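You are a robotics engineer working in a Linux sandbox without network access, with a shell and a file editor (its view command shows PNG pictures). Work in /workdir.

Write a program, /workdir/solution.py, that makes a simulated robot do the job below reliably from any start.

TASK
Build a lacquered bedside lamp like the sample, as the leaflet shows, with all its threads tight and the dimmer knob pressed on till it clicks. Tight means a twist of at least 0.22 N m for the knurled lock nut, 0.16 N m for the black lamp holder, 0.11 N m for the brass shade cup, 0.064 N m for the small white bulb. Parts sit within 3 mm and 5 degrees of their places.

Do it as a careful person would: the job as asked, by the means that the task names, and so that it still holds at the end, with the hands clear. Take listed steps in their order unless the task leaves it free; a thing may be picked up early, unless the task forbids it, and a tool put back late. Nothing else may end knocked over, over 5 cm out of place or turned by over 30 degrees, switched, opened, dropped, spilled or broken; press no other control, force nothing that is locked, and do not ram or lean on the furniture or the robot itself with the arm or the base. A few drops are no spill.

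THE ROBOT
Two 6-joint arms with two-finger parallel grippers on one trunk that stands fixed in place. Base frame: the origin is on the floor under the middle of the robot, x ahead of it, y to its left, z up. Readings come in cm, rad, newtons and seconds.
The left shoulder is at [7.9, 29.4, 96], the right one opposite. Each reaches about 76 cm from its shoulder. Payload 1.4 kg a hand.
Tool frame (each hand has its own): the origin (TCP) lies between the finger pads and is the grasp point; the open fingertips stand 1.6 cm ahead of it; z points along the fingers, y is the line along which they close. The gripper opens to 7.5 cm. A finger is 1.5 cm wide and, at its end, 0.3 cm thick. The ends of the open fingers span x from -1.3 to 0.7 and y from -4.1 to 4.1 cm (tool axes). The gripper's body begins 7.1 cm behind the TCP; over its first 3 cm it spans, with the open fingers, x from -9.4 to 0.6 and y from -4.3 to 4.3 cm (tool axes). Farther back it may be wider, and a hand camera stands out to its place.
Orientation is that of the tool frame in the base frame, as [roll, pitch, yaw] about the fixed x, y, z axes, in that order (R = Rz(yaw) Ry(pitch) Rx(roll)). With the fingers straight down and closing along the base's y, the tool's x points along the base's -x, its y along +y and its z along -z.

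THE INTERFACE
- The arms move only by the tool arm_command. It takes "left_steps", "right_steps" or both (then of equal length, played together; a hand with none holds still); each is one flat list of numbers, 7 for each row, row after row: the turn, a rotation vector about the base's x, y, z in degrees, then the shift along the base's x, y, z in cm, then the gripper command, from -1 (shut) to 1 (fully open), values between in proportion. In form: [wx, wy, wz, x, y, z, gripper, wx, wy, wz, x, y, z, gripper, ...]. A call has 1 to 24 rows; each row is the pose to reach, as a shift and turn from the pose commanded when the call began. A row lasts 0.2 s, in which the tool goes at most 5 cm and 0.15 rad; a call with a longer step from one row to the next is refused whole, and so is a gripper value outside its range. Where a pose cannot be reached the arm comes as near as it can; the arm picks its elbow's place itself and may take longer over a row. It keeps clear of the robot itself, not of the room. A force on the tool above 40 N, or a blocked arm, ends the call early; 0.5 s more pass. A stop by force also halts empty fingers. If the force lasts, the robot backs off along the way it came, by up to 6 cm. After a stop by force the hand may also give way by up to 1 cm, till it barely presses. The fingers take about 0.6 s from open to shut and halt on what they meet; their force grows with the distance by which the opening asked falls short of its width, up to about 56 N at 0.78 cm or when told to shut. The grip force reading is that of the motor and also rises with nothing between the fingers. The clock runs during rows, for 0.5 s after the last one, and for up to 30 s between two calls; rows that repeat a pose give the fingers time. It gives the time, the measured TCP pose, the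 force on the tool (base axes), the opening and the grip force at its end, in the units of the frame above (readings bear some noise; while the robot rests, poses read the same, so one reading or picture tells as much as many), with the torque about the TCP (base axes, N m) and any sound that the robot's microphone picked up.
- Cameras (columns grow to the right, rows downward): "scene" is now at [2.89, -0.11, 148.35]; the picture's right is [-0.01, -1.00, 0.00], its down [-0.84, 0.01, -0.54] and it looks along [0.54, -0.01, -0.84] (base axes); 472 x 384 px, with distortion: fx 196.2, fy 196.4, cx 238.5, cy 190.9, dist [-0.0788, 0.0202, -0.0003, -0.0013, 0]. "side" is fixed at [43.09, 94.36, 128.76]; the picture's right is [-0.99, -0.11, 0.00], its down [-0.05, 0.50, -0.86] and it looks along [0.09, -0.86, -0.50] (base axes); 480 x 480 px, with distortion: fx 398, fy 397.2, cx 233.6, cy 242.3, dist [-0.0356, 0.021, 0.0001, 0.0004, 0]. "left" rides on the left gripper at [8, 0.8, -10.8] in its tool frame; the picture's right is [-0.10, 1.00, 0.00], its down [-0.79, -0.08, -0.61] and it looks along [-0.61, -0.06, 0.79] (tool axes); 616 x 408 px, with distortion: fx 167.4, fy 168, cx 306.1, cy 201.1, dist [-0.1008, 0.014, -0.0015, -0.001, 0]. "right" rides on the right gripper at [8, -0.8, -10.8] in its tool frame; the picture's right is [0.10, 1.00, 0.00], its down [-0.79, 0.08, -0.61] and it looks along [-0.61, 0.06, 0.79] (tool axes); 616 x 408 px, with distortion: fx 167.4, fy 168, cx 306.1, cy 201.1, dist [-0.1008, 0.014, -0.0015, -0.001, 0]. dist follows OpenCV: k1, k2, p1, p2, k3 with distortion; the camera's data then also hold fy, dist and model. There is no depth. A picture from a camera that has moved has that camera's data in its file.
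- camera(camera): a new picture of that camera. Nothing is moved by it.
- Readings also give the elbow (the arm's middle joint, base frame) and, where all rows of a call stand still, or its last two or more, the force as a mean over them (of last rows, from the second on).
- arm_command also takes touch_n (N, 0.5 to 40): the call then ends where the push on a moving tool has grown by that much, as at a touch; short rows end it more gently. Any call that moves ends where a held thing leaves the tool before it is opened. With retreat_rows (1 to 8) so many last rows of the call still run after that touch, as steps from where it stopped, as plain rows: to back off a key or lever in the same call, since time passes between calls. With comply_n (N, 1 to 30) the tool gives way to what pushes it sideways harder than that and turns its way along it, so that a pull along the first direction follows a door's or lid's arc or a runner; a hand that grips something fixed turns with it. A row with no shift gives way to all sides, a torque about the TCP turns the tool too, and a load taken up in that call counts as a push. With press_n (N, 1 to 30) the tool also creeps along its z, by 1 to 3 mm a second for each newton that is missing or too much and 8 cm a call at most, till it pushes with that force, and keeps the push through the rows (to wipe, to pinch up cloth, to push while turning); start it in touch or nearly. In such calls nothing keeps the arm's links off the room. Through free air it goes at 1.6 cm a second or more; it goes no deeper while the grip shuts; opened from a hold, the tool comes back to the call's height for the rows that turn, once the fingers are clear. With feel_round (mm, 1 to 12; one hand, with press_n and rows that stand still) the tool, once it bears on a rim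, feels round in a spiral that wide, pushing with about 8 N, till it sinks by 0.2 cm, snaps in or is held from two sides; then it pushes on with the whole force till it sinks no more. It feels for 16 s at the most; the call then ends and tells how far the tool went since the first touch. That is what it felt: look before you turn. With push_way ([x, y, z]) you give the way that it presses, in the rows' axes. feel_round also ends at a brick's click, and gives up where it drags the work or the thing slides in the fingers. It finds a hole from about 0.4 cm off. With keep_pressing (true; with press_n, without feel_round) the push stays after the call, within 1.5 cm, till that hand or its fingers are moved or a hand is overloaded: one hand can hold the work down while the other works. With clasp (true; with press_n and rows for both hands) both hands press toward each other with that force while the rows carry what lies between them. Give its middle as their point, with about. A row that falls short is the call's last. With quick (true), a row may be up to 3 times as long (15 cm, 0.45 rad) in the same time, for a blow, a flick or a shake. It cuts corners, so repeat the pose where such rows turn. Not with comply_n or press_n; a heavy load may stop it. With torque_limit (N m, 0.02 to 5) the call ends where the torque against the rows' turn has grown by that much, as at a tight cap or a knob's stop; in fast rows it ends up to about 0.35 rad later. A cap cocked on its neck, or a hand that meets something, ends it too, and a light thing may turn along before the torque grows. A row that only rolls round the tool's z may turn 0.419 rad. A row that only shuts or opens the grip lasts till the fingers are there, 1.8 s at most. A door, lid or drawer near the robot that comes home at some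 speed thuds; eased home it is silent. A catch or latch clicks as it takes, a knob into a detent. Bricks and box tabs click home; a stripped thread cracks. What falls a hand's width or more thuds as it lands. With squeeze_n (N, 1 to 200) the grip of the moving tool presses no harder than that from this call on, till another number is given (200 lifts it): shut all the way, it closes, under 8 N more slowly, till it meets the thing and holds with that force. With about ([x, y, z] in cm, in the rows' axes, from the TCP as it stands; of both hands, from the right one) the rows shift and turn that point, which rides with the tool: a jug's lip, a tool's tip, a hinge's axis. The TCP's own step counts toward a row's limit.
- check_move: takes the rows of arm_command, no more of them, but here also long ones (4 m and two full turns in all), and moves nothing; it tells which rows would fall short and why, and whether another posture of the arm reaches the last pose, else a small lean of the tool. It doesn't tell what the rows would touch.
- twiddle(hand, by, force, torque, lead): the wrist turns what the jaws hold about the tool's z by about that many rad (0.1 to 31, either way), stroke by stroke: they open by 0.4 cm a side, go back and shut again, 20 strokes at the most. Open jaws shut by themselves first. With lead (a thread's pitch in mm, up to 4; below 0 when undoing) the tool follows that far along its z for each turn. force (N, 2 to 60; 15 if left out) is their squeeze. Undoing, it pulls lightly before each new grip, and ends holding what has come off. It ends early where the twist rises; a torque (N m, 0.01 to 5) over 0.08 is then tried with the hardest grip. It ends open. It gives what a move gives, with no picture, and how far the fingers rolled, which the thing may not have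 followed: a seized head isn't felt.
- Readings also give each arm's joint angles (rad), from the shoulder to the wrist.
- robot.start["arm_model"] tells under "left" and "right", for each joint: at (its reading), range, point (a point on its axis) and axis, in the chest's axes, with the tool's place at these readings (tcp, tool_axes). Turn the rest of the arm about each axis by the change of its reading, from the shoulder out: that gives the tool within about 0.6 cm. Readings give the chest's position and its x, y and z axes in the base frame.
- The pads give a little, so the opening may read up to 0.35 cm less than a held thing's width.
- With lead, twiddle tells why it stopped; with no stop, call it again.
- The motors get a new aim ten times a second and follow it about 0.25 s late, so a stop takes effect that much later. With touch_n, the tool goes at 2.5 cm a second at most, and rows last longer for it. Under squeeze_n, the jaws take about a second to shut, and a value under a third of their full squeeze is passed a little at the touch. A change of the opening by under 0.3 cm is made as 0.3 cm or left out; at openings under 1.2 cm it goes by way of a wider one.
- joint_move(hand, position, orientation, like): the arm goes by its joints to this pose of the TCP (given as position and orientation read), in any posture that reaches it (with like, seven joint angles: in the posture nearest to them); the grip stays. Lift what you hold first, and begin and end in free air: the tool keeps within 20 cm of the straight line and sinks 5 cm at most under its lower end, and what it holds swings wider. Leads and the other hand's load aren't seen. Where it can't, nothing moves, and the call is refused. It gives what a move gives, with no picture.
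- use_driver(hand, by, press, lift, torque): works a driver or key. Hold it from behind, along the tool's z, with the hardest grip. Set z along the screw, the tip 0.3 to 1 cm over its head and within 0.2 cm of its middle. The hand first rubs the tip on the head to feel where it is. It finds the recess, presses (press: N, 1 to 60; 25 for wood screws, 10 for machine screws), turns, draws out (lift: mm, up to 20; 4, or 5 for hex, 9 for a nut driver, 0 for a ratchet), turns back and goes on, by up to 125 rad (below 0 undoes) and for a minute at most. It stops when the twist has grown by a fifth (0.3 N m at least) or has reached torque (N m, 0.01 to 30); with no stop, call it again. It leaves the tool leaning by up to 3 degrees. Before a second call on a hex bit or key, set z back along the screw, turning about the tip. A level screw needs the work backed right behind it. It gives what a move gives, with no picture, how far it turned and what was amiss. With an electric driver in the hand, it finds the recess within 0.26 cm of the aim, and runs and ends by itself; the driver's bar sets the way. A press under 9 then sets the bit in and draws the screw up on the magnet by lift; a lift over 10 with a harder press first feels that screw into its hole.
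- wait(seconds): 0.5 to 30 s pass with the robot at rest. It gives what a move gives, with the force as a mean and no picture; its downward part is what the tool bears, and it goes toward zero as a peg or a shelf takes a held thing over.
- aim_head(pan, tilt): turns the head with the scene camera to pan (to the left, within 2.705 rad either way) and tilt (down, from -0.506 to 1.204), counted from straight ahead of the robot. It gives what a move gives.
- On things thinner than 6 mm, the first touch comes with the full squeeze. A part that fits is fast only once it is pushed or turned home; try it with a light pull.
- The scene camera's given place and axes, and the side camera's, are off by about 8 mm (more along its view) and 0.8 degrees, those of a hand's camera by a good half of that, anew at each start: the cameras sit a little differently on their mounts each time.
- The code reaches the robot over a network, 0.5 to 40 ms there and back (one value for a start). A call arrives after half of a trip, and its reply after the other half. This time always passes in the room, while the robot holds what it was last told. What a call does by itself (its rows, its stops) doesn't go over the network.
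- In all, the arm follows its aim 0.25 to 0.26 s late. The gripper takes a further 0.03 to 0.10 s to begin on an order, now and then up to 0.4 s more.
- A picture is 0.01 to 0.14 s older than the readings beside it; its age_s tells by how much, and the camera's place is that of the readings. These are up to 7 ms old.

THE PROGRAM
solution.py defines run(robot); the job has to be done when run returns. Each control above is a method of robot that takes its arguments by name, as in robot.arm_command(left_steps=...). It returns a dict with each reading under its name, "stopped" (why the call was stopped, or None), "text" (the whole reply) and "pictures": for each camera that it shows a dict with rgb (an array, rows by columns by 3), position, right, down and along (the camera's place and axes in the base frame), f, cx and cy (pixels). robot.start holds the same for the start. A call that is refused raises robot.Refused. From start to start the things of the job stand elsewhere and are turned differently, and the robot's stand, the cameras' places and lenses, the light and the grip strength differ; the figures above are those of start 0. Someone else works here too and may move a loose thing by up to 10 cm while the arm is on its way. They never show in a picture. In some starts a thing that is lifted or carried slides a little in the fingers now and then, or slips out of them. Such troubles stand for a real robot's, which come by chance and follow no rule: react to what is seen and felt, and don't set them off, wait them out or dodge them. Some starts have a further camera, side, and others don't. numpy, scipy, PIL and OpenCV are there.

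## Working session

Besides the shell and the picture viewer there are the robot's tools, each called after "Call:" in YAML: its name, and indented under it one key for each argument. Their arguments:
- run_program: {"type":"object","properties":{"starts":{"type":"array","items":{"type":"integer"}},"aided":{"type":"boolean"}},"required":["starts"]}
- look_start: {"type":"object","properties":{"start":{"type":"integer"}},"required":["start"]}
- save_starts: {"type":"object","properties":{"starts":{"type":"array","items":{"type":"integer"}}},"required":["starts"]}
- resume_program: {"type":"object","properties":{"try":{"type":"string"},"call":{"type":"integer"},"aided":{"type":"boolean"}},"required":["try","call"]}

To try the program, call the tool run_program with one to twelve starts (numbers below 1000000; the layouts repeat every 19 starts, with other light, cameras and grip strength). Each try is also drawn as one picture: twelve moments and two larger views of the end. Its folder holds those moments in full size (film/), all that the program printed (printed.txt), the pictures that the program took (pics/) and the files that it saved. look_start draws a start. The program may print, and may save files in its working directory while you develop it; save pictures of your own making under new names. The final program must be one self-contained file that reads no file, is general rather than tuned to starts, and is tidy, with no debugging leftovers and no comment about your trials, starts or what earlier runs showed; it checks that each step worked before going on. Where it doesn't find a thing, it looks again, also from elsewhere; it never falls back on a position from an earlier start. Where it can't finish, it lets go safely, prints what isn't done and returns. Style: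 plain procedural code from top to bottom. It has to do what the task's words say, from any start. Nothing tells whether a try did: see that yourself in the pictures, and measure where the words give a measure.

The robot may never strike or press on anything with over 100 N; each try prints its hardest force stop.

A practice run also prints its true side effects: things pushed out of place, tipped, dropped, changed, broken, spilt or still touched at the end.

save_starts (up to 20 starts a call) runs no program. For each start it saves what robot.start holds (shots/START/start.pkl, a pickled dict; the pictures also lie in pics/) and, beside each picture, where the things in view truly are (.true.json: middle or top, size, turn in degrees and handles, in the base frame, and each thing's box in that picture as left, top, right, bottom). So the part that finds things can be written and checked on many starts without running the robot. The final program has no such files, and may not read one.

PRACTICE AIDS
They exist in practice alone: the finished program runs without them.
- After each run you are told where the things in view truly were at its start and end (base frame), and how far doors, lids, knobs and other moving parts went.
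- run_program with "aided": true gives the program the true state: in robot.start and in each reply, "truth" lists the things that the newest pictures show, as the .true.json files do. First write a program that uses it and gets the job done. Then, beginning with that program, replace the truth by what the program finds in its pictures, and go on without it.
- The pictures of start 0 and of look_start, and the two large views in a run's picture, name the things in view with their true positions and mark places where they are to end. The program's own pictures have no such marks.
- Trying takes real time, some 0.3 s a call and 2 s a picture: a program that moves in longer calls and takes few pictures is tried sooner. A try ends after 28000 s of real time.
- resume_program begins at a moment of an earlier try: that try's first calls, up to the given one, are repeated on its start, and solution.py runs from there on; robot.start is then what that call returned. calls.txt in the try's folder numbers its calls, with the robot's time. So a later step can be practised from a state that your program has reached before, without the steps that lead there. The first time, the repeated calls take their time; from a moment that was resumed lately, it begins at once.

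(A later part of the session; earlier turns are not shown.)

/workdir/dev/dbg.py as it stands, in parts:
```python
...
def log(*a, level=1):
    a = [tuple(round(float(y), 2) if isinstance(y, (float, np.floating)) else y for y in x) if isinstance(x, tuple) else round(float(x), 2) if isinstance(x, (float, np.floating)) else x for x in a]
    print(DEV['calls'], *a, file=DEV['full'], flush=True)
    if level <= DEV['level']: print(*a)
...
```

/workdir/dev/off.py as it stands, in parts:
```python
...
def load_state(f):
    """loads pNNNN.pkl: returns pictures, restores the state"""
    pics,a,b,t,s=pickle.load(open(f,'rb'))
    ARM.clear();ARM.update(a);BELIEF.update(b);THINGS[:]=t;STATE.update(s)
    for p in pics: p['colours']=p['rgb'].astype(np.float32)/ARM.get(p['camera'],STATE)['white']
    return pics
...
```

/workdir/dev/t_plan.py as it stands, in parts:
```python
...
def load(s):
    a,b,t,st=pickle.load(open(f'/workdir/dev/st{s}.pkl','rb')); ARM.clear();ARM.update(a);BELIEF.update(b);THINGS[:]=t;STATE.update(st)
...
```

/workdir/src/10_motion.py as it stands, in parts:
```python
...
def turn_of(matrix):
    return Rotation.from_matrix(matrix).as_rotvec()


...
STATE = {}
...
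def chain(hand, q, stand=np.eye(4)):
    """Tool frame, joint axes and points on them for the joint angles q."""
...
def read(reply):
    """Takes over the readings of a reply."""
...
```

```bash
cd /workdir && cat > /tmp/d5.py <<'E'
import sys,re; sys.path.insert(0,'/workdir/dev')
from off import *
rows=[]
for s in (2,3,5,6,8,11,13):
    lines=open(f'/workdir/runs/023_start{s}/full.txt').read().split('\n'); name=None
    for l in lines:
        m=re.match(r'\d+ +plan (.*? \d+) ',l)
        if m: name=m.group(1)
        m=re.match(r'(\d+) +hover \(([\d.]+), (\d+)\) \[(.*)\]',l)
        if m:
            p,=load_state(f'/workdir/runs/023_start{s}/p{int(m.group(1)):04d}.pkl'); h=p['camera']
            rows.append((round(float(p[h]['motor'][2]),2),s,int(m.group(1)),h[0],name,m.group(2),m.group(4),p[h]['motor'][[0,1,3,4]].round(2),p['tools'][h][0][:3,3].round(1)))
for r in sorted(rows,key=lambda r:r[0])[:22]: print(*r)
E
python3 /tmp/d5.py
```

```text
0.37 5 307 r nut 10 0.16  0.04 -0.05 [0.29 1.44 0.47 1.38] [69.6 -9.2 79.5]
0.82 5 299 l holder 11 0.06  0.04 -0.02 [0.48 1.15 0.21 1.57] [65.4 -0.3 82.5]
0.89 6 142 r crown 16 0.46 0.03 0.1  [0.56 1.13 0.35 1.57] [59.3  2.9 80.4]
0.94 6 156 r disc 7 0.66 -0.01  0.08 [1.23 1.12 0.31 1.56] [27.5 28.3 78.9]
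0.99 5 312 r spacer 5 0.82 0.05 0.04 [1.01 1.11 0.24 1.59] [39.6 22.7 79.4]
1.0 11 437 r neck 9 0.65 -0.02  0.03 [0.5  1.11 0.29 1.61] [60.5 -0.3 79.8]
1.06 8 126 r disc 7 0.74 -0.    0.03 [0.97 1.06 0.28 1.57] [40.4 20.2 79.3]
1.12 13 279 r holder 11 0.53 -0.12  0.02 [0.14 1.01 0.27 1.6 ] [ 66.8 -21.2  81.4]
1.14 2 200 l red bead 6 0.7  0.06 -0.03 [0.31 1.01 0.38 1.37] [60.8  9.8 80.1]
1.26 5 34 l blue bead 8 0.24 0.04 0.03 [0.23 0.94 0.13 1.57] [63.4 16.6 80.2]
1.27 2 351 l spacer 5 0.87 0.3  0.19 [0.24 0.97 0.27 1.56] [61.6 16.  79.3]
1.29 3 299 r neck 9 0.73 0.04 0.02 [-0.03  0.9   0.31  1.57] [ 61.7 -31.8  80.1]
1.29 5 135 l cone 0 0.6  0.03 -0.18 [0.38 0.91 0.13 1.57] [60.4  8.3 80.2]
1.33 2 33 r knob 15 0.8 -0.05  0.09 [0.23 0.93 0.18 1.59] [ 62.6 -17.6  79.5]
1.35 8 48 r knob 15 0.77 -0.    0.03 [0.48 0.91 0.13 1.58] [57.1 -3.8 79.7]
1.37 3 279 l knob 15 0.79 -0.    0.06 [0.45 0.93 0.05 1.57] [58.8  4.8 79.7]
1.4 3 61 l red bead 6 0.63 0.08 0.04 [-0.31  0.88  0.14  1.59] [59.7 47.2 80. ]
1.41 13 48 r shade 14 0.59 -0.01 -0.04 [0.3  0.77 0.23 1.6 ] [ 60.5 -12.8  85.7]
1.42 3 185 l cup 12 0.52 0.1  0.01 [1.02 0.88 0.11 1.56] [ 35.5 -18.4  79.5]
1.43 5 272 l disc 7 0.7  0.12 -0.06 [0.08 0.84 0.46 2.21] [56.1 33.2 79.1]
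1.45 13 216 l green bead 2 0.58  0.11 -0.13 [0.3  0.86 0.11 1.57] [60.  14.3 79.8]
1.48 11 192 l disc 1 0.73 0.07 0.08 [-0.15  0.86  0.06  1.57] [61.1 38.6 79.3]
```

```bash
cd /workdir && python3 - <<'E'
import pickle, numpy as np
np.set_printoptions(precision=3,suppress=True,linewidth=200)
L=pickle.load(open('/workdir/runs/023_start5/log.pkl','rb'))
for i,(c,name,kw,r,cmd) in enumerate(L):
    if c in (298,306,311,33):
        h='left' if 'left_steps' in kw else 'right'
        print(c,h,len(kw[h+'_steps'])//7,'lag',L[i+1][4][h]-np.array(r[h+'_joint angles'])[[0,1,3,4,5,6]],r[h+'_force'],r[h+'_position'],r['t'],L[i+1][3]['t'])
E
ls runs/023_start5/pics | sed -n '1,3p;120,140p' | tr '\n' ' '; cat runs/023_start5/calls.txt | sed -n 297,300p | cut -c1-150; ls runs/023_start5/film
```

```text
000_left.json 000_left.png 000_right.json 221_right.png 223_right.json 223_right.png 226_right.json 226_right.png 228_right.json 228_right.png 230_right.json 230_right.png 232_right.json 232_right.png 239_right.json 239_right.png 241_right.json 241_right.png 254_right.json 254_right.png 261_right.json 261_right.png 263_right.json 263_right.png 297 533.0 s arm_command
298 538.1 s arm_command
299 538.2 s camera
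300 539.5 s arm_command
00_0s.png
01_16s.png
02_56s.png
03_110s.png
04_153s.png
05_192s.png
06_284s.png
07_339s.png
08_465s.png
09_579s.png
10_726s.png
11_772s.pngTraceback (most recent call last):
  File "<stdin>", line 7, in <module>
KeyError: 't'
```

```bash
cd /workdir && python3 - <<'E'
import pickle, numpy as np
np.set_printoptions(precision=3,suppress=True,linewidth=200)
L=pickle.load(open('/workdir/runs/023_start5/log.pkl','rb'))
for i,(c,name,kw,r,cmd) in enumerate(L):
    if c in (298,306,311,33) or 299<c<306 and name!='camera':
        h='left' if 'left_steps' in kw else 'right'
        print(c,h,len(kw[h+'_steps'])//7,'lag',L[i+1][4][h]-np.array(r[h+'_joint angles'])[[0,1,3,4,5,6]],r[h+'_force'],r[h+'_position'],r['t'])
import sys; sys.path.insert(0,'/workdir/dev')
from off import *
for c in (299,307,312,34):
    p,=load_state(f'/workdir/runs/023_start5/p{c:04d}.pkl')
    print(c,p['age_s'],p['position'],p['mount'][:3,3],np.degrees(turn_of(p['mount'][:3,:3])), STATE['reply'][p['camera']+'_position'], chain(p['camera'],p[p['camera']]['motor'])[0][:3,3])
E
```

```text
33 left 14 lag [ 0.003  0.03  -0.031 -0.013  0.009  0.008] [-8.9, 2.7, 1.0] [65.28, 15.85, 82.34] 93.2
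298 left 16 lag [ 0.006  0.026 -0.012 -0.028 -0.016 -0.015] [-11.6, 6.3, 0.3] [66.44, -1.66, 85.3] 538.1
300 left 1 lag [ 0.001  0.001  0.    -0.002 -0.002  0.002] [-1.6, 1.6, -0.7] [66.49, -1.6, 85.43] 539.5
301 left 2 lag [ 0.001  0.001  0.    -0.002 -0.002  0.002] [-1.4, 0.8, -0.2] [66.49, -1.6, 85.43] 540.4
302 left 7 lag [-0.003 -0.04  -0.008  0.014 -0.013  0.003] [-1.8, -0.1, -3.8] [66.43, -1.22, 87.06] 542.4
303 left 15 lag [-0.001 -0.034  0.03   0.016 -0.011 -0.015] [8.1, 0.1, 1.6] [55.69, 32.21, 96.86] 546.2
304 left 15 lag [-0.007 -0.021  0.012  0.022 -0.012 -0.008] [3.7, 0.7, 2.2] [23.46, 43.27, 99.35] 549.8
305 right 14 lag [ 0.004  0.019 -0.026 -0.023 -0.011  0.02 ] [-7.9, 1.0, -2.5] [56.93, -34.73, 94.27] 553.8
306 right 13 lag [ 0.006  0.002  0.033 -0.041 -0.01   0.012] [-7.9, -3.0, 2.3] [71.15, -8.31, 80.26] 556.9
311 right 17 lag [ 0.008  0.023  0.024 -0.027  0.011  0.012] [2.3, -0.4, 2.6] [40.69, 24.01, 80.8] 570.4
299 0.036 [54.65  4.78 84.9 ] [  7.971   0.795 -10.792] [-28.475 -31.222  91.779] [66.44, -1.66, 85.3] [66.44 -1.66 85.3 ]
307 0.028 [ 60.42 -16.39  81.19] [  7.993  -0.751 -10.809] [-30.669 -27.562  81.163] [71.15, -8.31, 80.26] [71.15 -8.31 80.26]
312 0.027 [34.27 12.31 82.58] [  7.945  -0.755 -10.844] [-30.645 -27.63   81.089] [40.69, 24.01, 80.8] [40.69 24.01 80.8 ]
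34 0.023 [52.39 19.31 84.01] [  7.973   0.802 -10.803] [-28.521 -31.253  91.768] [65.28, 15.85, 82.34] [65.28 15.85 82.34]
```

```bash
cd /workdir && ls src dev && wc -l src/*
```

```text
dev:
ba.py
ba004.pkl
base.py
build.py
camlib.py
closeups.py
crop.py
dbg.py
errm.py
grip.py
kin.py
lags.py
m1.py
m2.py
m3.py
m4.py
mont.py
off.py
p004.pkl
pnp0.py
show.sh
st0.pkl
st1.pkl
st10.pkl
st11.pkl
st12.pkl
st2.pkl
st3.pkl
st4.pkl
st5.pkl
st6.pkl
st7.pkl
st8.pkl
st9.pkl
t_drops.py
t_fallen.py
t_plan.py
t_survey.py

src:
10_motion.py
20_belief.py
30_vision.py
40_moves.py
50_job.py
  103 src/10_motion.py
  209 src/20_belief.py
  542 src/30_vision.py
  288 src/40_moves.py
  587 src/50_job.py
 1729 total
```

```bash
cd /workdir && cat src/00*.py src/10*.py
```

```text
import contextlib

import cv2
import numpy as np
from scipy.optimize import linear_sum_assignment
from scipy.spatial.transform import Rotation

# ---------------------------------------------------------------- geometry

UP = np.array([0.0, 0.0, 1.0])


def turn(vector):
    return cv2.Rodrigues(np.asarray(vector, float))[0]


def turn_of(matrix):
    return Rotation.from_matrix(matrix).as_rotvec()


def frame(position=(0, 0, 0), rotation=np.eye(3)):
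    result = np.eye(4)
    result[:3, :3], result[:3, 3] = rotation, position
    return result


def turn_about(point, vector):
    rotation = turn(vector)
    return frame(point - rotation @ point, rotation)


def apply(pose, points):
    return np.asarray(points) @ pose[:3, :3].T + pose[:3, 3]


def hand_pose(position, tilt, heading):
    """Tool frame with level jaws whose fingers lean from straight down toward the heading."""
    rotation = Rotation.from_euler("ZY", [heading, -tilt], degrees=True).as_matrix()
    return frame(position, rotation @ np.diag([-1.0, 1.0, -1.0]))


# ---------------------------------------------------------------- arm model

HANDS = ("left", "right")
JOINTS = [0, 1, 3, 4, 5, 6]
FRICTION = np.array([0.006, 0.017, 0.016, 0.020, 0.012, 0.012])
GEAR_PLAY = 0.002
ARM = {}
STATE = {}
BELIEF = {}


def chain(hand, q, stand=np.eye(4)):
    """Tool frame, joint axes and points on them for the joint angles q."""
    arm = ARM[hand]
    pose = stand @ arm["chest"]
    axes, points = np.zeros((6, 3)), np.zeros((6, 3))
    for k in range(6):
        axes[k], points[k] = pose[:3, :3] @ arm["axis"][k], apply(pose, arm["point"][k])
        pose = pose @ turn_about(arm["point"][k], arm["axis"][k] * (q[k] - arm["at"][k]))
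    return pose @ arm["tool"], axes, points


def solve(hand, goal, q, stand=np.eye(4), offset=0.0, margin=0.0):
    """Joint angles near q that put the tool at the goal frame, or None."""
    low, high = ARM[hand]["range"].T
    for _ in range(25):
        tool, axes, points = chain(hand, q + offset, stand)
        error = np.r_[goal[:3, 3] - tool[:3, 3], 20 * turn_of(goal[:3, :3] @ tool[:3, :3].T)]
        if np.linalg.norm(error) < 0.002:
            return q
        jacobian = np.c_[np.cross(axes, tool[:3, 3] - points), 20 * axes].T
        step = np.linalg.solve(jacobian.T @ jacobian + 0.2 * np.eye(6), jacobian.T @ error)
        q = np.clip(q + step / max(1, np.abs(step).max() / 0.5), low + margin, high - margin)
    return None


def read(reply):
    """Takes over the readings of a reply."""
    STATE["reply"] = reply
    STATE["heard"] = STATE.get("heard", "") + str(reply.get("heard") or "")
    for hand, arm in ARM.items():
        rotation = Rotation.from_euler("xyz", reply[hand + "_orientation"]).as_matrix()
        coarse = np.array(reply[hand + "_joint angles"])[JOINTS]
        fine = solve(hand, frame(reply[hand + "_position"], rotation), coarse)
        motor = coarse if fine is None else fine
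        arm["way"] = np.clip(arm["way"] + (motor - arm["motor"]) / GEAR_PLAY, -1, 1)
        arm["motor"], arm["width"] = motor, reply[hand + "_width"]


def set_up_arms(robot):
    STATE["robot"] = robot
    start = robot.start
    for hand in HANDS:
        model = start["arm_model"][hand]
        at, axis = np.array(model["at"])[JOINTS], np.array(model["axis"])[JOINTS]
        ARM[hand] = dict(
            at=at, axis=axis / np.linalg.norm(axis, axis=1, keepdims=True),
            point=np.array(model["point"])[JOINTS], range=np.array(model["range"])[JOINTS],
            chest=frame(start["chest position"], np.array(start["chest axes"]).T),
            tool=frame(model["tcp"], Rotation.from_matrix(np.array(model["tool_axes"]).T).as_matrix()),
            motor=at, command=at, way=np.zeros(6), grip=1.0, wobble=None, friction=np.array([FRICTION, FRICTION]))
    read(start)cat: 'src/00*.py': No such file or directory
```

```bash
cd /workdir && cat src/20_belief.py
```

```text
# ---------------------------------------------------------------- what is known of the robot and the things

def value(name):
    return BELIEF["mean"][BELIEF["names"] == name]


def drop_unknown(name):
    keep = BELIEF["names"] != name
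    BELIEF.update(names=BELIEF["names"][keep], mean=BELIEF["mean"][keep], cov=BELIEF["cov"][np.ix_(keep, keep)])


def add_unknown(name, sigma, mean=0.0):
    """Adds six numbers that the pictures are to tell, or starts them afresh."""
    drop_unknown(name)
    cov = np.pad(BELIEF["cov"], (0, 6))
    cov[-6:, -6:] = np.diag((np.asarray(sigma, float) + 1e-4) ** 2)
    BELIEF.update(names=np.r_[BELIEF["names"], [name] * 6], mean=np.r_[BELIEF["mean"], np.zeros(6) + mean], cov=cov)


def loosen(name, sigma):
    """Allows for a change of about sigma in an unknown since it was last seen."""
    chosen = BELIEF["names"] == name
    BELIEF["cov"][chosen, chosen] += np.square(sigma)


def reset_belief():
    STATE.update(postures=0, calibrated=False, busy=None, clutter=[], chance=np.random.default_rng(0), retries=0)
    BELIEF.update(names=np.array([], str), mean=np.zeros(0), cov=np.zeros((0, 0)))
    add_unknown("scene mount", [0.8, 0.8, 1.2, 0.015, 0.015, 0.015])
    for hand in HANDS:
        add_unknown(hand + " offset", [0.02, 0.02, 0.02, 0.04, 0.04, 0.04])
        add_unknown(hand + " play", [0.001] * 6, [-0.002, -0.0005, 0, -0.001, -0.0015, -0.001])
        add_unknown(hand + " sag", [0, 0.001, 0.001, 0.004, 0.004, 0.004], [0, 0.001, 0.001, 0.004, 0.005, 0.005])
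        add_unknown(hand + " stand", [0.8, 0.8, 1.0, 0.012, 0.012, 0.005])
        add_unknown(hand + " mount", [0.5, 0.5, 0.5, 0.01, 0.01, 0.01])


def nudged(pose, name):
    """The pose, shifted and turned about its own origin by the unknown of that name."""
    six = value(name)
    return frame(pose[:3, 3] + six[:3], turn(six[3:]) @ pose[:3, :3])


def twists(name, point, axes=np.eye(3)):
    """How space moves for a small change of each unknown, if the named one shifts and turns it at the point."""
    result = np.zeros((6, len(BELIEF["mean"])))
    result[:, BELIEF["names"] == name] = np.block([[axes, np.cross(point, axes.T).T], [0 * axes, axes]])
    return result


def stand_of(hand):
    shoulder = frame(apply(ARM[hand]["chest"], ARM[hand]["point"][0]))
    return nudged(shoulder, hand + " stand") @ np.linalg.inv(shoulder)


def error_terms(hand, q, way):
    """The weights with which the unknowns of an arm add to its joint readings."""
    tool, axes, points = chain(hand, q)
    load = np.zeros(6)
    for mass, place, joints in ((1.4, points[1:3].mean(0), 2), (1.0, points[2:4].mean(0), 3),
                                (0.9, points[4], 4), (0.8, apply(tool, [0, 0, -9]), 6)):
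        load[:joints] -= 0.098 * mass * (np.cross(place - points, UP) * axes).sum(1)[:joints]
    return {hand + " offset": np.ones(6), hand + " play": way, hand + " sag": load}


def joint_error(terms):
    return sum(value(name) * weight for name, weight in terms.items())


def posture(hand):
    """All that tells where an arm is now. Each new posture has a small error of its own, its wobble."""
    arm = ARM[hand]
    if arm["wobble"] is None or np.abs(arm["motor"] - arm["wobble at"]).max() > 0.1:
        STATE["postures"] += 1
        arm["wobble"], arm["wobble at"] = f"wobble {STATE['postures']}", arm["motor"]
        add_unknown(arm["wobble"], [0.001, 0.0007, 0.0007, 0.0012, 0.0015, 0.0012])
    terms = {**error_terms(hand, arm["motor"], arm["way"]), arm["wobble"]: np.ones(6)}
    return dict(motor=arm["motor"], width=arm["width"], terms=terms)


def forget_wobbles():
    for name in set(BELIEF["names"]) - {arm["wobble"] for arm in ARM.values()}:
        if name.startswith("wobble"):
            drop_unknown(name)


def true_tool(hand, state):
    """The true tool frame in that posture, and how the unknowns move it."""
    tool, axes, points = chain(hand, state["motor"] + joint_error(state["terms"]), stand_of(hand))
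    motion = twists(hand + " stand", points[0])
    for name, weight in state["terms"].items():
        motion[:, BELIEF["names"] == name] = np.c_[np.cross(points, axes), axes].T * weight
    return tool, motion


def tool_now(hand):
    return true_tool(hand, posture(hand))[0]


def reach(hand, goal, seed, margin=0.04):
    """The motor angles near the seed that truly put the tool at the goal frame, or None."""
    for _ in range(2):
        if seed is not None:
            seed = solve(hand, goal, seed, stand_of(hand), joint_error(error_terms(hand, seed, 0)), margin)
    return seed


# ---------------------------------------------------------------- the parts

TABLE = 74.0
# Colour and outline of each kind of thing: convex pieces, each as (radius, height) pairs about the thing's axis.
KINDS = {
    "cone": ("red", [[(2.93, 0), (2.88, 0.7), (2.33, 1.24), (1.39, 1.79)]]),
    "disc": ("yellow", [[(2.39, 0), (2.41, 0.8)]]),
    "spacer": ("yellow", [[(1.29, 0), (1.28, 0.72)]]),
    "vase": ("black", [[(1.64, 0), (2.76, 0.67), (2.76, 1.77), (1.36, 3.16)]]),
    "neck": ("green", [[(1.85, 0), (1.86, 0.72), (1.57, 1.07), (0.99, 1.37)]]),
    "nut": ("yellow", [[(1.5, 0), (1.5, 0.8)]]),
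    "holder": ("black", [[(1.55, 0), (1.6, 1.15)], [(1.2, 1.15), (1.16, 3.3)]]),
    "cup": ("yellow", [[(2.84, 0), (2.82, 1.32)]]),
    "bulb": ("white", [[(0.7, 1.5), (1.2, 2.5), (1.33, 3.4), (1.3, 4.4), (1.0, 5.2), (0.5, 5.6)], [(0.58, 0), (0.58, 1.5)]]),
    "shade": ("yellow", [[(2.51, 0), (2.56, 7.7)]]),
    "knob": ("yellow", [[(1.03, 0), (0.98, 1.1)]]),
    "pin": ("grey", [[(0.3, 0), (0.3, 0.65)]]),
    "crown": ("black", [[(2.2, 0), (2.82, 0.7), (2.85, 1.38), (2.35, 1.73), (1.42, 2.08)]]),
    "base": ("red", [[(6.68, 0), (6.76, 1.67), (6.09, 2.28), (4.5, 2.51)], [(0.5, 2.6), (0.5, 19.5)]]),
    "sample": ("red", [[(6.68, 0), (6.76, 1.67), (6.09, 2.28), (4.5, 2.51)], [(2.9, 2.6), (2.9, 31.0)]]),
}
KINDS.update({colour + " bead": (colour, [[(1.29, 0), (1.82, 0.21), (2.06, 0.82), (2.04, 1.17), (1.81, 1.45), (1.01, 1.77)]])
              for colour in ("red", "green", "blue")})
STACK = ["cone", "disc", "green bead", "spacer", "vase", "spacer", "red bead", "disc", "blue bead", "neck"]
ALL_KINDS = STACK + ["nut", "holder", "cup", "bulb", "shade", "knob", "crown", "base", "sample"]
THINGS = []
CIRCLE = np.array([[np.cos(a), np.sin(a), 0] for a in np.linspace(0, 2 * np.pi, 48, endpoint=False)])
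# One finger with the jaws shut, and the gripper's body, wrist and camera, as corners in the tool frame.
FINGER = np.array([[0.7, 0, 1.6], [0.7, 0.3, 1.6], [-0.5, 0, 1.6], [-0.5, 0.3, 1.6],
                   [0.7, 0, -5], [0.7, 2.4, -5], [-5.5, 0, -4], [-5.5, 2.4, -4]])
BODY = [np.array([[x, y, z] for x, z in profile for y in (-half_width, half_width)]) for half_width, profile in (
    (4.6, [(0.8, -5), (-7, -5), (-9.4, -6.8), (-9.4, -10.1), (0.8, -10.1)]),
    (3.2, [(-1.2, -10), (-7.6, -10), (-7.6, -19), (-1.2, -19)]),
    (2.3, [(8.8, -10.4), (10.0, -12.1), (8.2, -13.5), (7.0, -11.6)]))]


def clouds(kind):
    return [np.vstack([CIRCLE * radius + UP * height for radius, height in piece]) for piece in KINDS[kind][1]]


def fingers(width):
    return [(FINGER + [0, width / 2, 0]) * [1, side, 1] for side in (1, -1)]


def lying_bulb(middle, heading):
    """The frame of the bulb as it lies on the table with the middle of its glass there and its cap toward the heading."""
    return frame([*middle[:2], TABLE + 1.3], turn(heading * UP) @ turn([0, -np.pi / 2, 0])) @ frame([0, 0, -3.6])


def put(thing, pose, sigma, on="table"):
    """Starts the estimate of a thing's pose afresh: on the table, on the lamp's base or in a hand, in the frame of that."""
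    thing.update(anchor=pose, on=on)
    add_unknown(thing["name"], sigma)


def lose(thing):
    thing.update(anchor=None, on="table")
    drop_unknown(thing["name"])


def pose_of(thing):
    return nudged(thing["anchor"], thing["name"])


def first(kind):
    return next(thing for thing in THINGS if thing["kind"] == kind)


def placed_things():
    return [thing for thing in THINGS if (first("base") if thing["on"] == "base" else thing)["anchor"] is not None]


def held_thing(hand):
    return next((thing for thing in THINGS if thing["on"] == hand), None)


def radius_of(kind):
    return max(radius for piece in KINDS[kind][1] for radius, _ in piece)


def height_of(kind):
    return max(height for piece in KINDS[kind][1] for _, height in piece)


def points_of(thing, pose):
    return apply(pose, np.vstack(clouds(thing["kind"])))


def carrier_of(thing, tools=None):
    """The frame of what a thing is on, now or with the tools as given, and how the unknowns move it."""
    if thing["on"] in HANDS:
        return tools[thing["on"]] if tools else true_tool(thing["on"], posture(thing["on"]))
    return room_pose(first("base")) if thing["on"] == "base" else (np.eye(4), 0)


def room_pose(thing, tools=None):
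    """A thing's frame in the room, and how the unknowns move it."""
    carrier, motion = carrier_of(thing, tools)
    pose = carrier @ pose_of(thing)
    return pose, motion + twists(thing["name"], pose[:3, 3], carrier[:3, :3])
```

```bash
cd /workdir && sed -n 1,290p src/30_vision.py
```

```text
# ---------------------------------------------------------------- pictures

GRID = np.stack(np.meshgrid(np.arange(15, 85, 0.25), np.arange(-65, 70, 0.25), [TABLE], indexing="ij"), -1)[:, :, 0]
HUES = {"red": (335, 378), "yellow": (18, 70), "green": (95, 185), "blue": (195, 270)}


def camera_frame(data):
    return frame(data["position"], Rotation.from_matrix(np.array([data["right"], data["down"], data["along"]]).T).as_matrix())


def place_camera(picture):
    """Sets the picture's camera frame and tool frames from the present belief."""
    name = picture["camera"]
    picture["tools"] = {hand: true_tool(hand, picture[hand]) for hand in HANDS}
    carrier, motion = picture["tools"].get(name, (np.eye(4), 0))
    picture["pose"] = carrier @ nudged(picture["mount"], name + " mount")
    picture["motion"] = motion + twists(name + " mount", picture["pose"][:3, 3], carrier[:3, :3])


def project(picture, points):
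    """Pixel places of points; far outside the picture for those beside or behind the camera."""
    local = (points - picture["pose"][:3, 3]) @ picture["pose"][:3, :3]
    ahead = local[..., 2] > 0.25 * np.linalg.norm(local, axis=-1)
    x, y = (np.where(ahead, local[..., k] / np.maximum(local[..., 2], 1e-6), 4.0) for k in (0, 1))
    k1, k2, p1, p2, k3 = picture["dist"]
    r2 = x * x + y * y
    gain = 1 + r2 * (k1 + r2 * (k2 + r2 * k3))
    return np.stack([picture["f"] * (x * gain + 2 * p1 * x * y + p2 * (r2 + 2 * x * x)) + picture["cx"],
                     picture["fy"] * (y * gain + 2 * p2 * x * y + p1 * (r2 + 2 * y * y)) + picture["cy"]], -1)


def sample(image, pixels):
    pixels = np.atleast_3d(pixels.T).T.astype(np.float32) if pixels.ndim == 2 else pixels.astype(np.float32)
    return cv2.remap(image, pixels[..., 0], pixels[..., 1], cv2.INTER_LINEAR)


def free_view(picture):
    """Mask of the pixels that the robot itself does not cover."""
    mask = np.zeros(picture["rgb"].shape[:2], np.uint8)
    mask[3:-3, 3:-3] = 1
    for hand in HANDS:
        state, own = picture[hand], hand == picture["camera"]
        tool = picture["tools"][hand][0]
        pieces = [apply(tool, piece) for piece in fingers(state["width"]) + BODY[:2 if own else 3]]
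        if not own:
            pieces += links(chain(hand, state["motor"])[2])
        for k, piece in enumerate(pieces):
            pixels = project(picture, piece)
            pixels = pixels[np.abs(pixels).max(1) < 1500]
            if len(pixels):
                hull = cv2.convexHull(pixels.round().astype(np.int32))
                cv2.fillConvexPoly(mask, hull, 0)
                cv2.polylines(mask, [hull], True, 0, 2 + own if k < 4 and STATE["calibrated"] else 17)
    return mask


def links(points):
    """The upper arm, the forearm and the wrist as convex pieces."""
    joint = 3.6 * np.array([[x, y, z] for x in (-1, 1) for y in (-1, 1) for z in (-1, 1)])
    return [np.vstack([points[k] + joint, points[k + 1] + joint]) for k in range(1, 5)]


def develop(data, camera):
    """Makes a picture ready for use, with its colours as shares of the table's colour."""
    picture = dict(data, camera=camera, mount=camera_frame(data), **{hand: posture(hand) for hand in HANDS})
    if camera in HANDS:
        picture["mount"] = np.linalg.inv(chain(camera, ARM[camera]["motor"])[0]) @ picture["mount"]
    place_camera(picture)
    picture["free"] = free_view(picture)
    colours = picture["rgb"].astype(np.float32)
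    pixels = project(picture, GRID[70:200:4, 90:450:4])
    seen = sample(colours, pixels)[sample(picture["free"], pixels) > 0]
    if len(seen) > 100:
        ARM.get(camera, STATE)["white"] = np.median(seen[seen.min(1) >= np.percentile(seen.min(1), 30)], axis=0) + 1
    picture["colours"] = colours / ARM.get(camera, STATE)["white"]
    return picture


def colour_masks(colours):
    """Which of the colours, given as shares of the table's, are those of the parts and of the bare table."""
    hue, strength, light = cv2.split(cv2.cvtColor(colours, cv2.COLOR_RGB2HSV))
    coloured = (strength > 0.3) & (strength * light > 0.07)
    masks = {name: coloured & ((hue - low) % 360 < high - low) for name, (low, high) in HUES.items()}
    masks["black"] = (light < 0.45) & (strength * light < 0.12)
    masks["table"] = (light > 0.6) & (strength < 0.16)
    return masks


def seen_from_above(picture, points, lines):
    """The pixel places of points, and which of them the picture shows steeply enough, past the robot and those outlines."""
    free = picture["free"].copy()
    for _, pixels, _ in lines:
        cv2.fillConvexPoly(free, pixels.round().astype(np.int32), 0)
    pixels, sight = project(picture, points), picture["pose"][:3, 3] - points
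    return pixels, (sample(free, pixels) > 0) & (sight[..., 2] > 0.42 * np.linalg.norm(sight, axis=-1))


def top_view(pictures, height):
    """The table as seen from above at that height over it: the pictures' median, past the robot and the known things."""
    grid, layers = GRID + height * UP, []
    for picture in pictures:
        pixels, valid = seen_from_above(picture, grid, [line for _, line in known_outlines(picture)])
        colours = sample(picture["colours"], pixels)
        bare = cv2.erode((colour_masks(colours)["table"] & valid).astype(np.float32), np.ones((5, 5)))[..., None]
        colours *= (cv2.blur(bare, (41, 41))[..., None] + 0.001) / (cv2.blur(colours * bare, (41, 41)) + 0.001)
        layers.append(np.where(valid[..., None], colours, np.inf))
    layers = np.sort(layers, axis=0)
    count = np.isfinite(layers).sum(0, keepdims=True)
    median = sum(np.take_along_axis(layers, np.maximum(count - k, 0) // 2, 0)[0] for k in (0, 1)) / 2
    return np.where(count[0] > 0, median, 1).astype(np.float32), count[0, ..., 0] > 0


def find_spots(pictures, height=0.9):
    """Patches of one colour that stand free on the table: their colour, middle and radius."""
    colours, valid = top_view(pictures, height)
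    masks = colour_masks(colours)
    masks["white"] = masks["table"] & (cv2.GaussianBlur(colours.min(2), (0, 0), 1.0) > 1.06)
    masks["any"] = ~masks["table"]
    spots = []
    for colour in ("red", "yellow", "green", "blue", "black", "white", "any"):
        mask = cv2.morphologyEx(masks[colour].astype(np.uint8), cv2.MORPH_CLOSE, np.ones((3, 3)))
        for contour in cv2.findContours(mask, cv2.RETR_LIST, cv2.CHAIN_APPROX_SIMPLE)[0]:
            hull = cv2.convexHull(contour)
            moments = cv2.moments(hull)
            radius = 0.25 * np.sqrt(moments["m00"] / np.pi)
            if not 0.6 < radius < 9 or cv2.arcLength(hull, True) * 0.25 > 9.5 * radius or cv2.contourArea(contour, True) > 0:
                continue
            middle = np.array([moments["m10"], moments["m01"]]) / moments["m00"]
            rays = hull[:, 0] - middle
            ring = middle + rays * (1 + 4 / np.linalg.norm(rays, axis=1, keepdims=True))
            if sample(masks["table"].astype(np.uint8), ring).mean() > 0.5:
                spots.append(dict(colour=colour, radius=radius, whole=sample(valid.astype(np.uint8), ring).mean() > 0.85,
                                  point=GRID[0, 0] + [0.25 * middle[1], 0.25 * middle[0], height]))
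    return spots


# ---------------------------------------------------------------- fitting the belief to the pictures

def improve(prior, jacobian, residual):
    """One Gauss-Newton step of the belief, from a prior given as mean and inverse covariance."""
    mean, information = prior
    BELIEF["cov"] = np.linalg.inv(information + jacobian.T @ jacobian)
    BELIEF["mean"] = BELIEF["mean"] + BELIEF["cov"] @ (information @ (mean - BELIEF["mean"]) - jacobian.T @ residual)


def align(pictures):
    """Brings the hand cameras' pictures into rough agreement with the first picture by their patches of colour."""
    prior = BELIEF["mean"].copy(), np.linalg.inv(BELIEF["cov"])
    spots = [[spot for spot in find_spots([picture]) if spot["whole"] and spot["colour"] not in ("white", "any")]
             for picture in pictures]
    sights = [np.array([np.linalg.solve(picture["pose"], np.r_[spot["point"], 1])[:3] for spot in found]).reshape(-1, 3)
              for picture, found in zip(pictures, spots)]
    for scale in (4, 3, 2, 1.5, 1, 0.7, 0.5, 0.5):
        seen = []
        for picture, sight in zip(pictures, sights):
            place_camera(picture)
            rays = sight @ picture["pose"][:3, :3].T
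            rays /= rays[:, 2:]
            points = picture["pose"][:3, 3] + rays * (TABLE + 0.9 - picture["pose"][2, 3])
            shifts = picture["motion"][:3] - np.cross(points[:, None], picture["motion"][3:].T).transpose(0, 2, 1)
            seen.append((points[:, :2], (shifts - rays[..., None] * shifts[:, 2:])[:, :2]))
        rows, residuals = [], []
        for found, (points, shifts) in zip(spots[1:], seen[1:]):
            for spot, point, shift in zip(found, points, shifts):
                alike = np.array([other["colour"] == spot["colour"] and 0.6 < spot["radius"] / other["radius"] < 1.7
                                  for other in spots[0]])
                gaps = np.linalg.norm(point - seen[0][0], axis=1) + 100 * ~alike
                k = gaps.argmin()
                weight = 2 / (1 + (gaps[k] / scale) ** 2)
                rows.append(weight * (shift - seen[0][1][k]))
                residuals.append(weight * (point - seen[0][0][k]))
        improve(prior, np.vstack(rows), np.concatenate(residuals))
    for picture in pictures:
        place_camera(picture)


def outline(picture, cloud):
    """Points along the outline of a convex piece, with their pixel places and outward normals; None if out of view."""
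    pixels = project(picture, cloud)
    if np.abs(pixels).max() > 1500:
        return None
    corners = cv2.convexHull(pixels.astype(np.float32), returnPoints=False)[:, 0]
    corners = np.r_[corners, corners[0]]
    sides = np.diff(pixels[corners], axis=0)
    run = np.r_[0, np.cumsum(np.linalg.norm(sides, axis=1))]
    stops = (np.arange(36) + 0.5) / 36 * run[-1]
    side = np.searchsorted(run, stops) - 1
    share = ((stops - run[side]) / np.diff(run)[side])[:, None]
    points = cloud[corners[side]] * (1 - share) + cloud[corners[side + 1]] * share
    normals = sides[side][:, ::-1] * [1, -1] / np.diff(run)[side, None]
    return points, project(picture, points), normals


def find_edges(picture, pixels, normals, reach):
    """How far along each normal the nearest strong edge lies, and its contrast."""
    steps = np.arange(-reach - 1.5, reach + 1.51, 0.25)
    places = (pixels[:, None] + normals[:, None] * steps[:, None]).astype(np.float32)
    colours = cv2.remap(picture["colours"], places[..., 0], places[..., 1], cv2.INTER_CUBIC)
    contrast, outside, steps = np.linalg.norm(colours[:, 6:] - colours[:, :-6], axis=2), colours[:, 6:], steps[3:-3]
    greyness = np.clip(1.6 - 2.5 * np.ptp(outside, axis=2) / (outside.max(2) + 0.05), 0.15, 1)
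    best = (contrast * greyness * np.exp(-0.5 * (steps / reach) ** 2))[:, 3:-3].argmax(1) + 3
    row = np.arange(len(pixels))
    for _ in range(3):
        best = np.clip(best - 1 + contrast[row[:, None], best[:, None] + [-1, 0, 1]].argmax(1), 2, len(steps) - 3)
    before, peak, after = (contrast[row, best + k] for k in (-2, 0, 2))
    return steps[best] + np.clip(0.25 * (before - after) / np.minimum(before - 2 * peak + after, -1e-6), -0.5, 0.5), peak


def covered(pixels, lines, margin):
    """Which pixel places lie inside any of the outlines, or within the margin of one."""
    inside = np.zeros(len(pixels), bool)
    for _, places, normals in lines:
        inside |= (pixels @ normals.T - (places * normals).sum(1)).max(1) < margin
    return inside


def measure(picture, line, usable, reach):
    """Compares an outline with the picture: the gaps in pixels, their contrast, and how a twist of the thing moves them."""
    points, pixels, normals = (part[usable] for part in line)
    gaps, contrast = find_edges(picture, pixels, normals, reach)
    slopes = ((project(picture, points[:, None] + 0.01 * np.eye(3)) - pixels[:, None]) * normals[:, None]).sum(2) / 0.01
    return -gaps, contrast, np.c_[slopes, np.cross(points, slopes)]


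def outlines(picture, kind, pose):
    return [outline(picture, apply(pose, cloud)) for cloud in clouds(kind)]


def compare(picture, kind, lines, others, reach):
    """Measures what can be seen of a thing's outline past the robot and the other things."""
    results = []
    for line in lines if kind in ("holder", "bulb") else lines[:1]:
        if line is not None:
            usable = sample(picture["free"], line[1])[0] > 0
            usable &= ~covered(line[1], others, 2.0) & ~covered(line[1], [o for o in lines if o and o is not line], 1.0)
            if usable.sum() > 5:
                results.append(measure(picture, line, usable, reach))
    return [np.concatenate(part) for part in zip(*results)]


def trust(gaps, contrast, reach):
    return np.clip(contrast / 0.2 - 0.2, 0, 1) / (1 + (gaps / (0.3 * reach)) ** 2)


def adjust(pictures, reaches=(3, 2, 1.5), prior=None):
    """Fits the belief to the outlines of the things in the pictures."""
    prior = prior or (BELIEF["mean"].copy(), np.linalg.inv(BELIEF["cov"]))
    things = placed_things()
    for reach in reaches:
        rows, residuals = [np.zeros((0, len(prior[0])))], [np.zeros(0)]
        for picture in pictures:
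            place_camera(picture)
            poses = [room_pose(thing, picture["tools"]) for thing in things]
            lines = [outlines(picture, thing["kind"], pose) for thing, (pose, _) in zip(things, poses)]
            picture["match"] = {}
            for thing, (_, motion), own in zip(things, poses, lines):
                others = [line for group in lines if group is not own for line in group if line]
                result = compare(picture, thing["kind"], own, others, reach)
                if not result or (thing["kind"], thing["on"]) == ("bulb", "table"):
                    continue
                gaps, contrast, slopes = result
                weights = trust(gaps, contrast, reach)
                picture["match"][thing["name"]] = weights.mean(), len(gaps)
                picture.setdefault("gaps", {})[thing["name"]] = gaps, contrast  #D
                if weights.mean() > 0.3 * (reach < 2.5):
                    block = np.c_[slopes @ (motion - picture["motion"]), gaps]
                    block -= 0.6 * weights @ block / (weights.sum() + 1)
                    block *= np.sqrt(weights)[:, None] / (0.3 if thing["kind"] == "base" else 0.7)
                    rows.append(block[:, :-1])
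                    residuals.append(block[:, -1])
        improve(prior, np.vstack(rows), np.concatenate(residuals))
    for picture in pictures:
        place_camera(picture)


def colour_share(pictures, colour, points):
    """The share of these points that show the colour, wherever the pictures show them. Glare counts half."""
    shares = []
    for picture in pictures:
        pixels = project(picture, points)
        colours = sample(picture["colours"], pixels)
        masks = colour_masks(colours)
        share = np.maximum(masks.get(colour, masks["table"]), 0.5 * (colours.min(2) > 1))
        shares += list(share[sample(picture["free"], pixels) > 0])
    return np.mean(shares) if shares else 0.0


def shows_colour(pictures, kind, pose):
```

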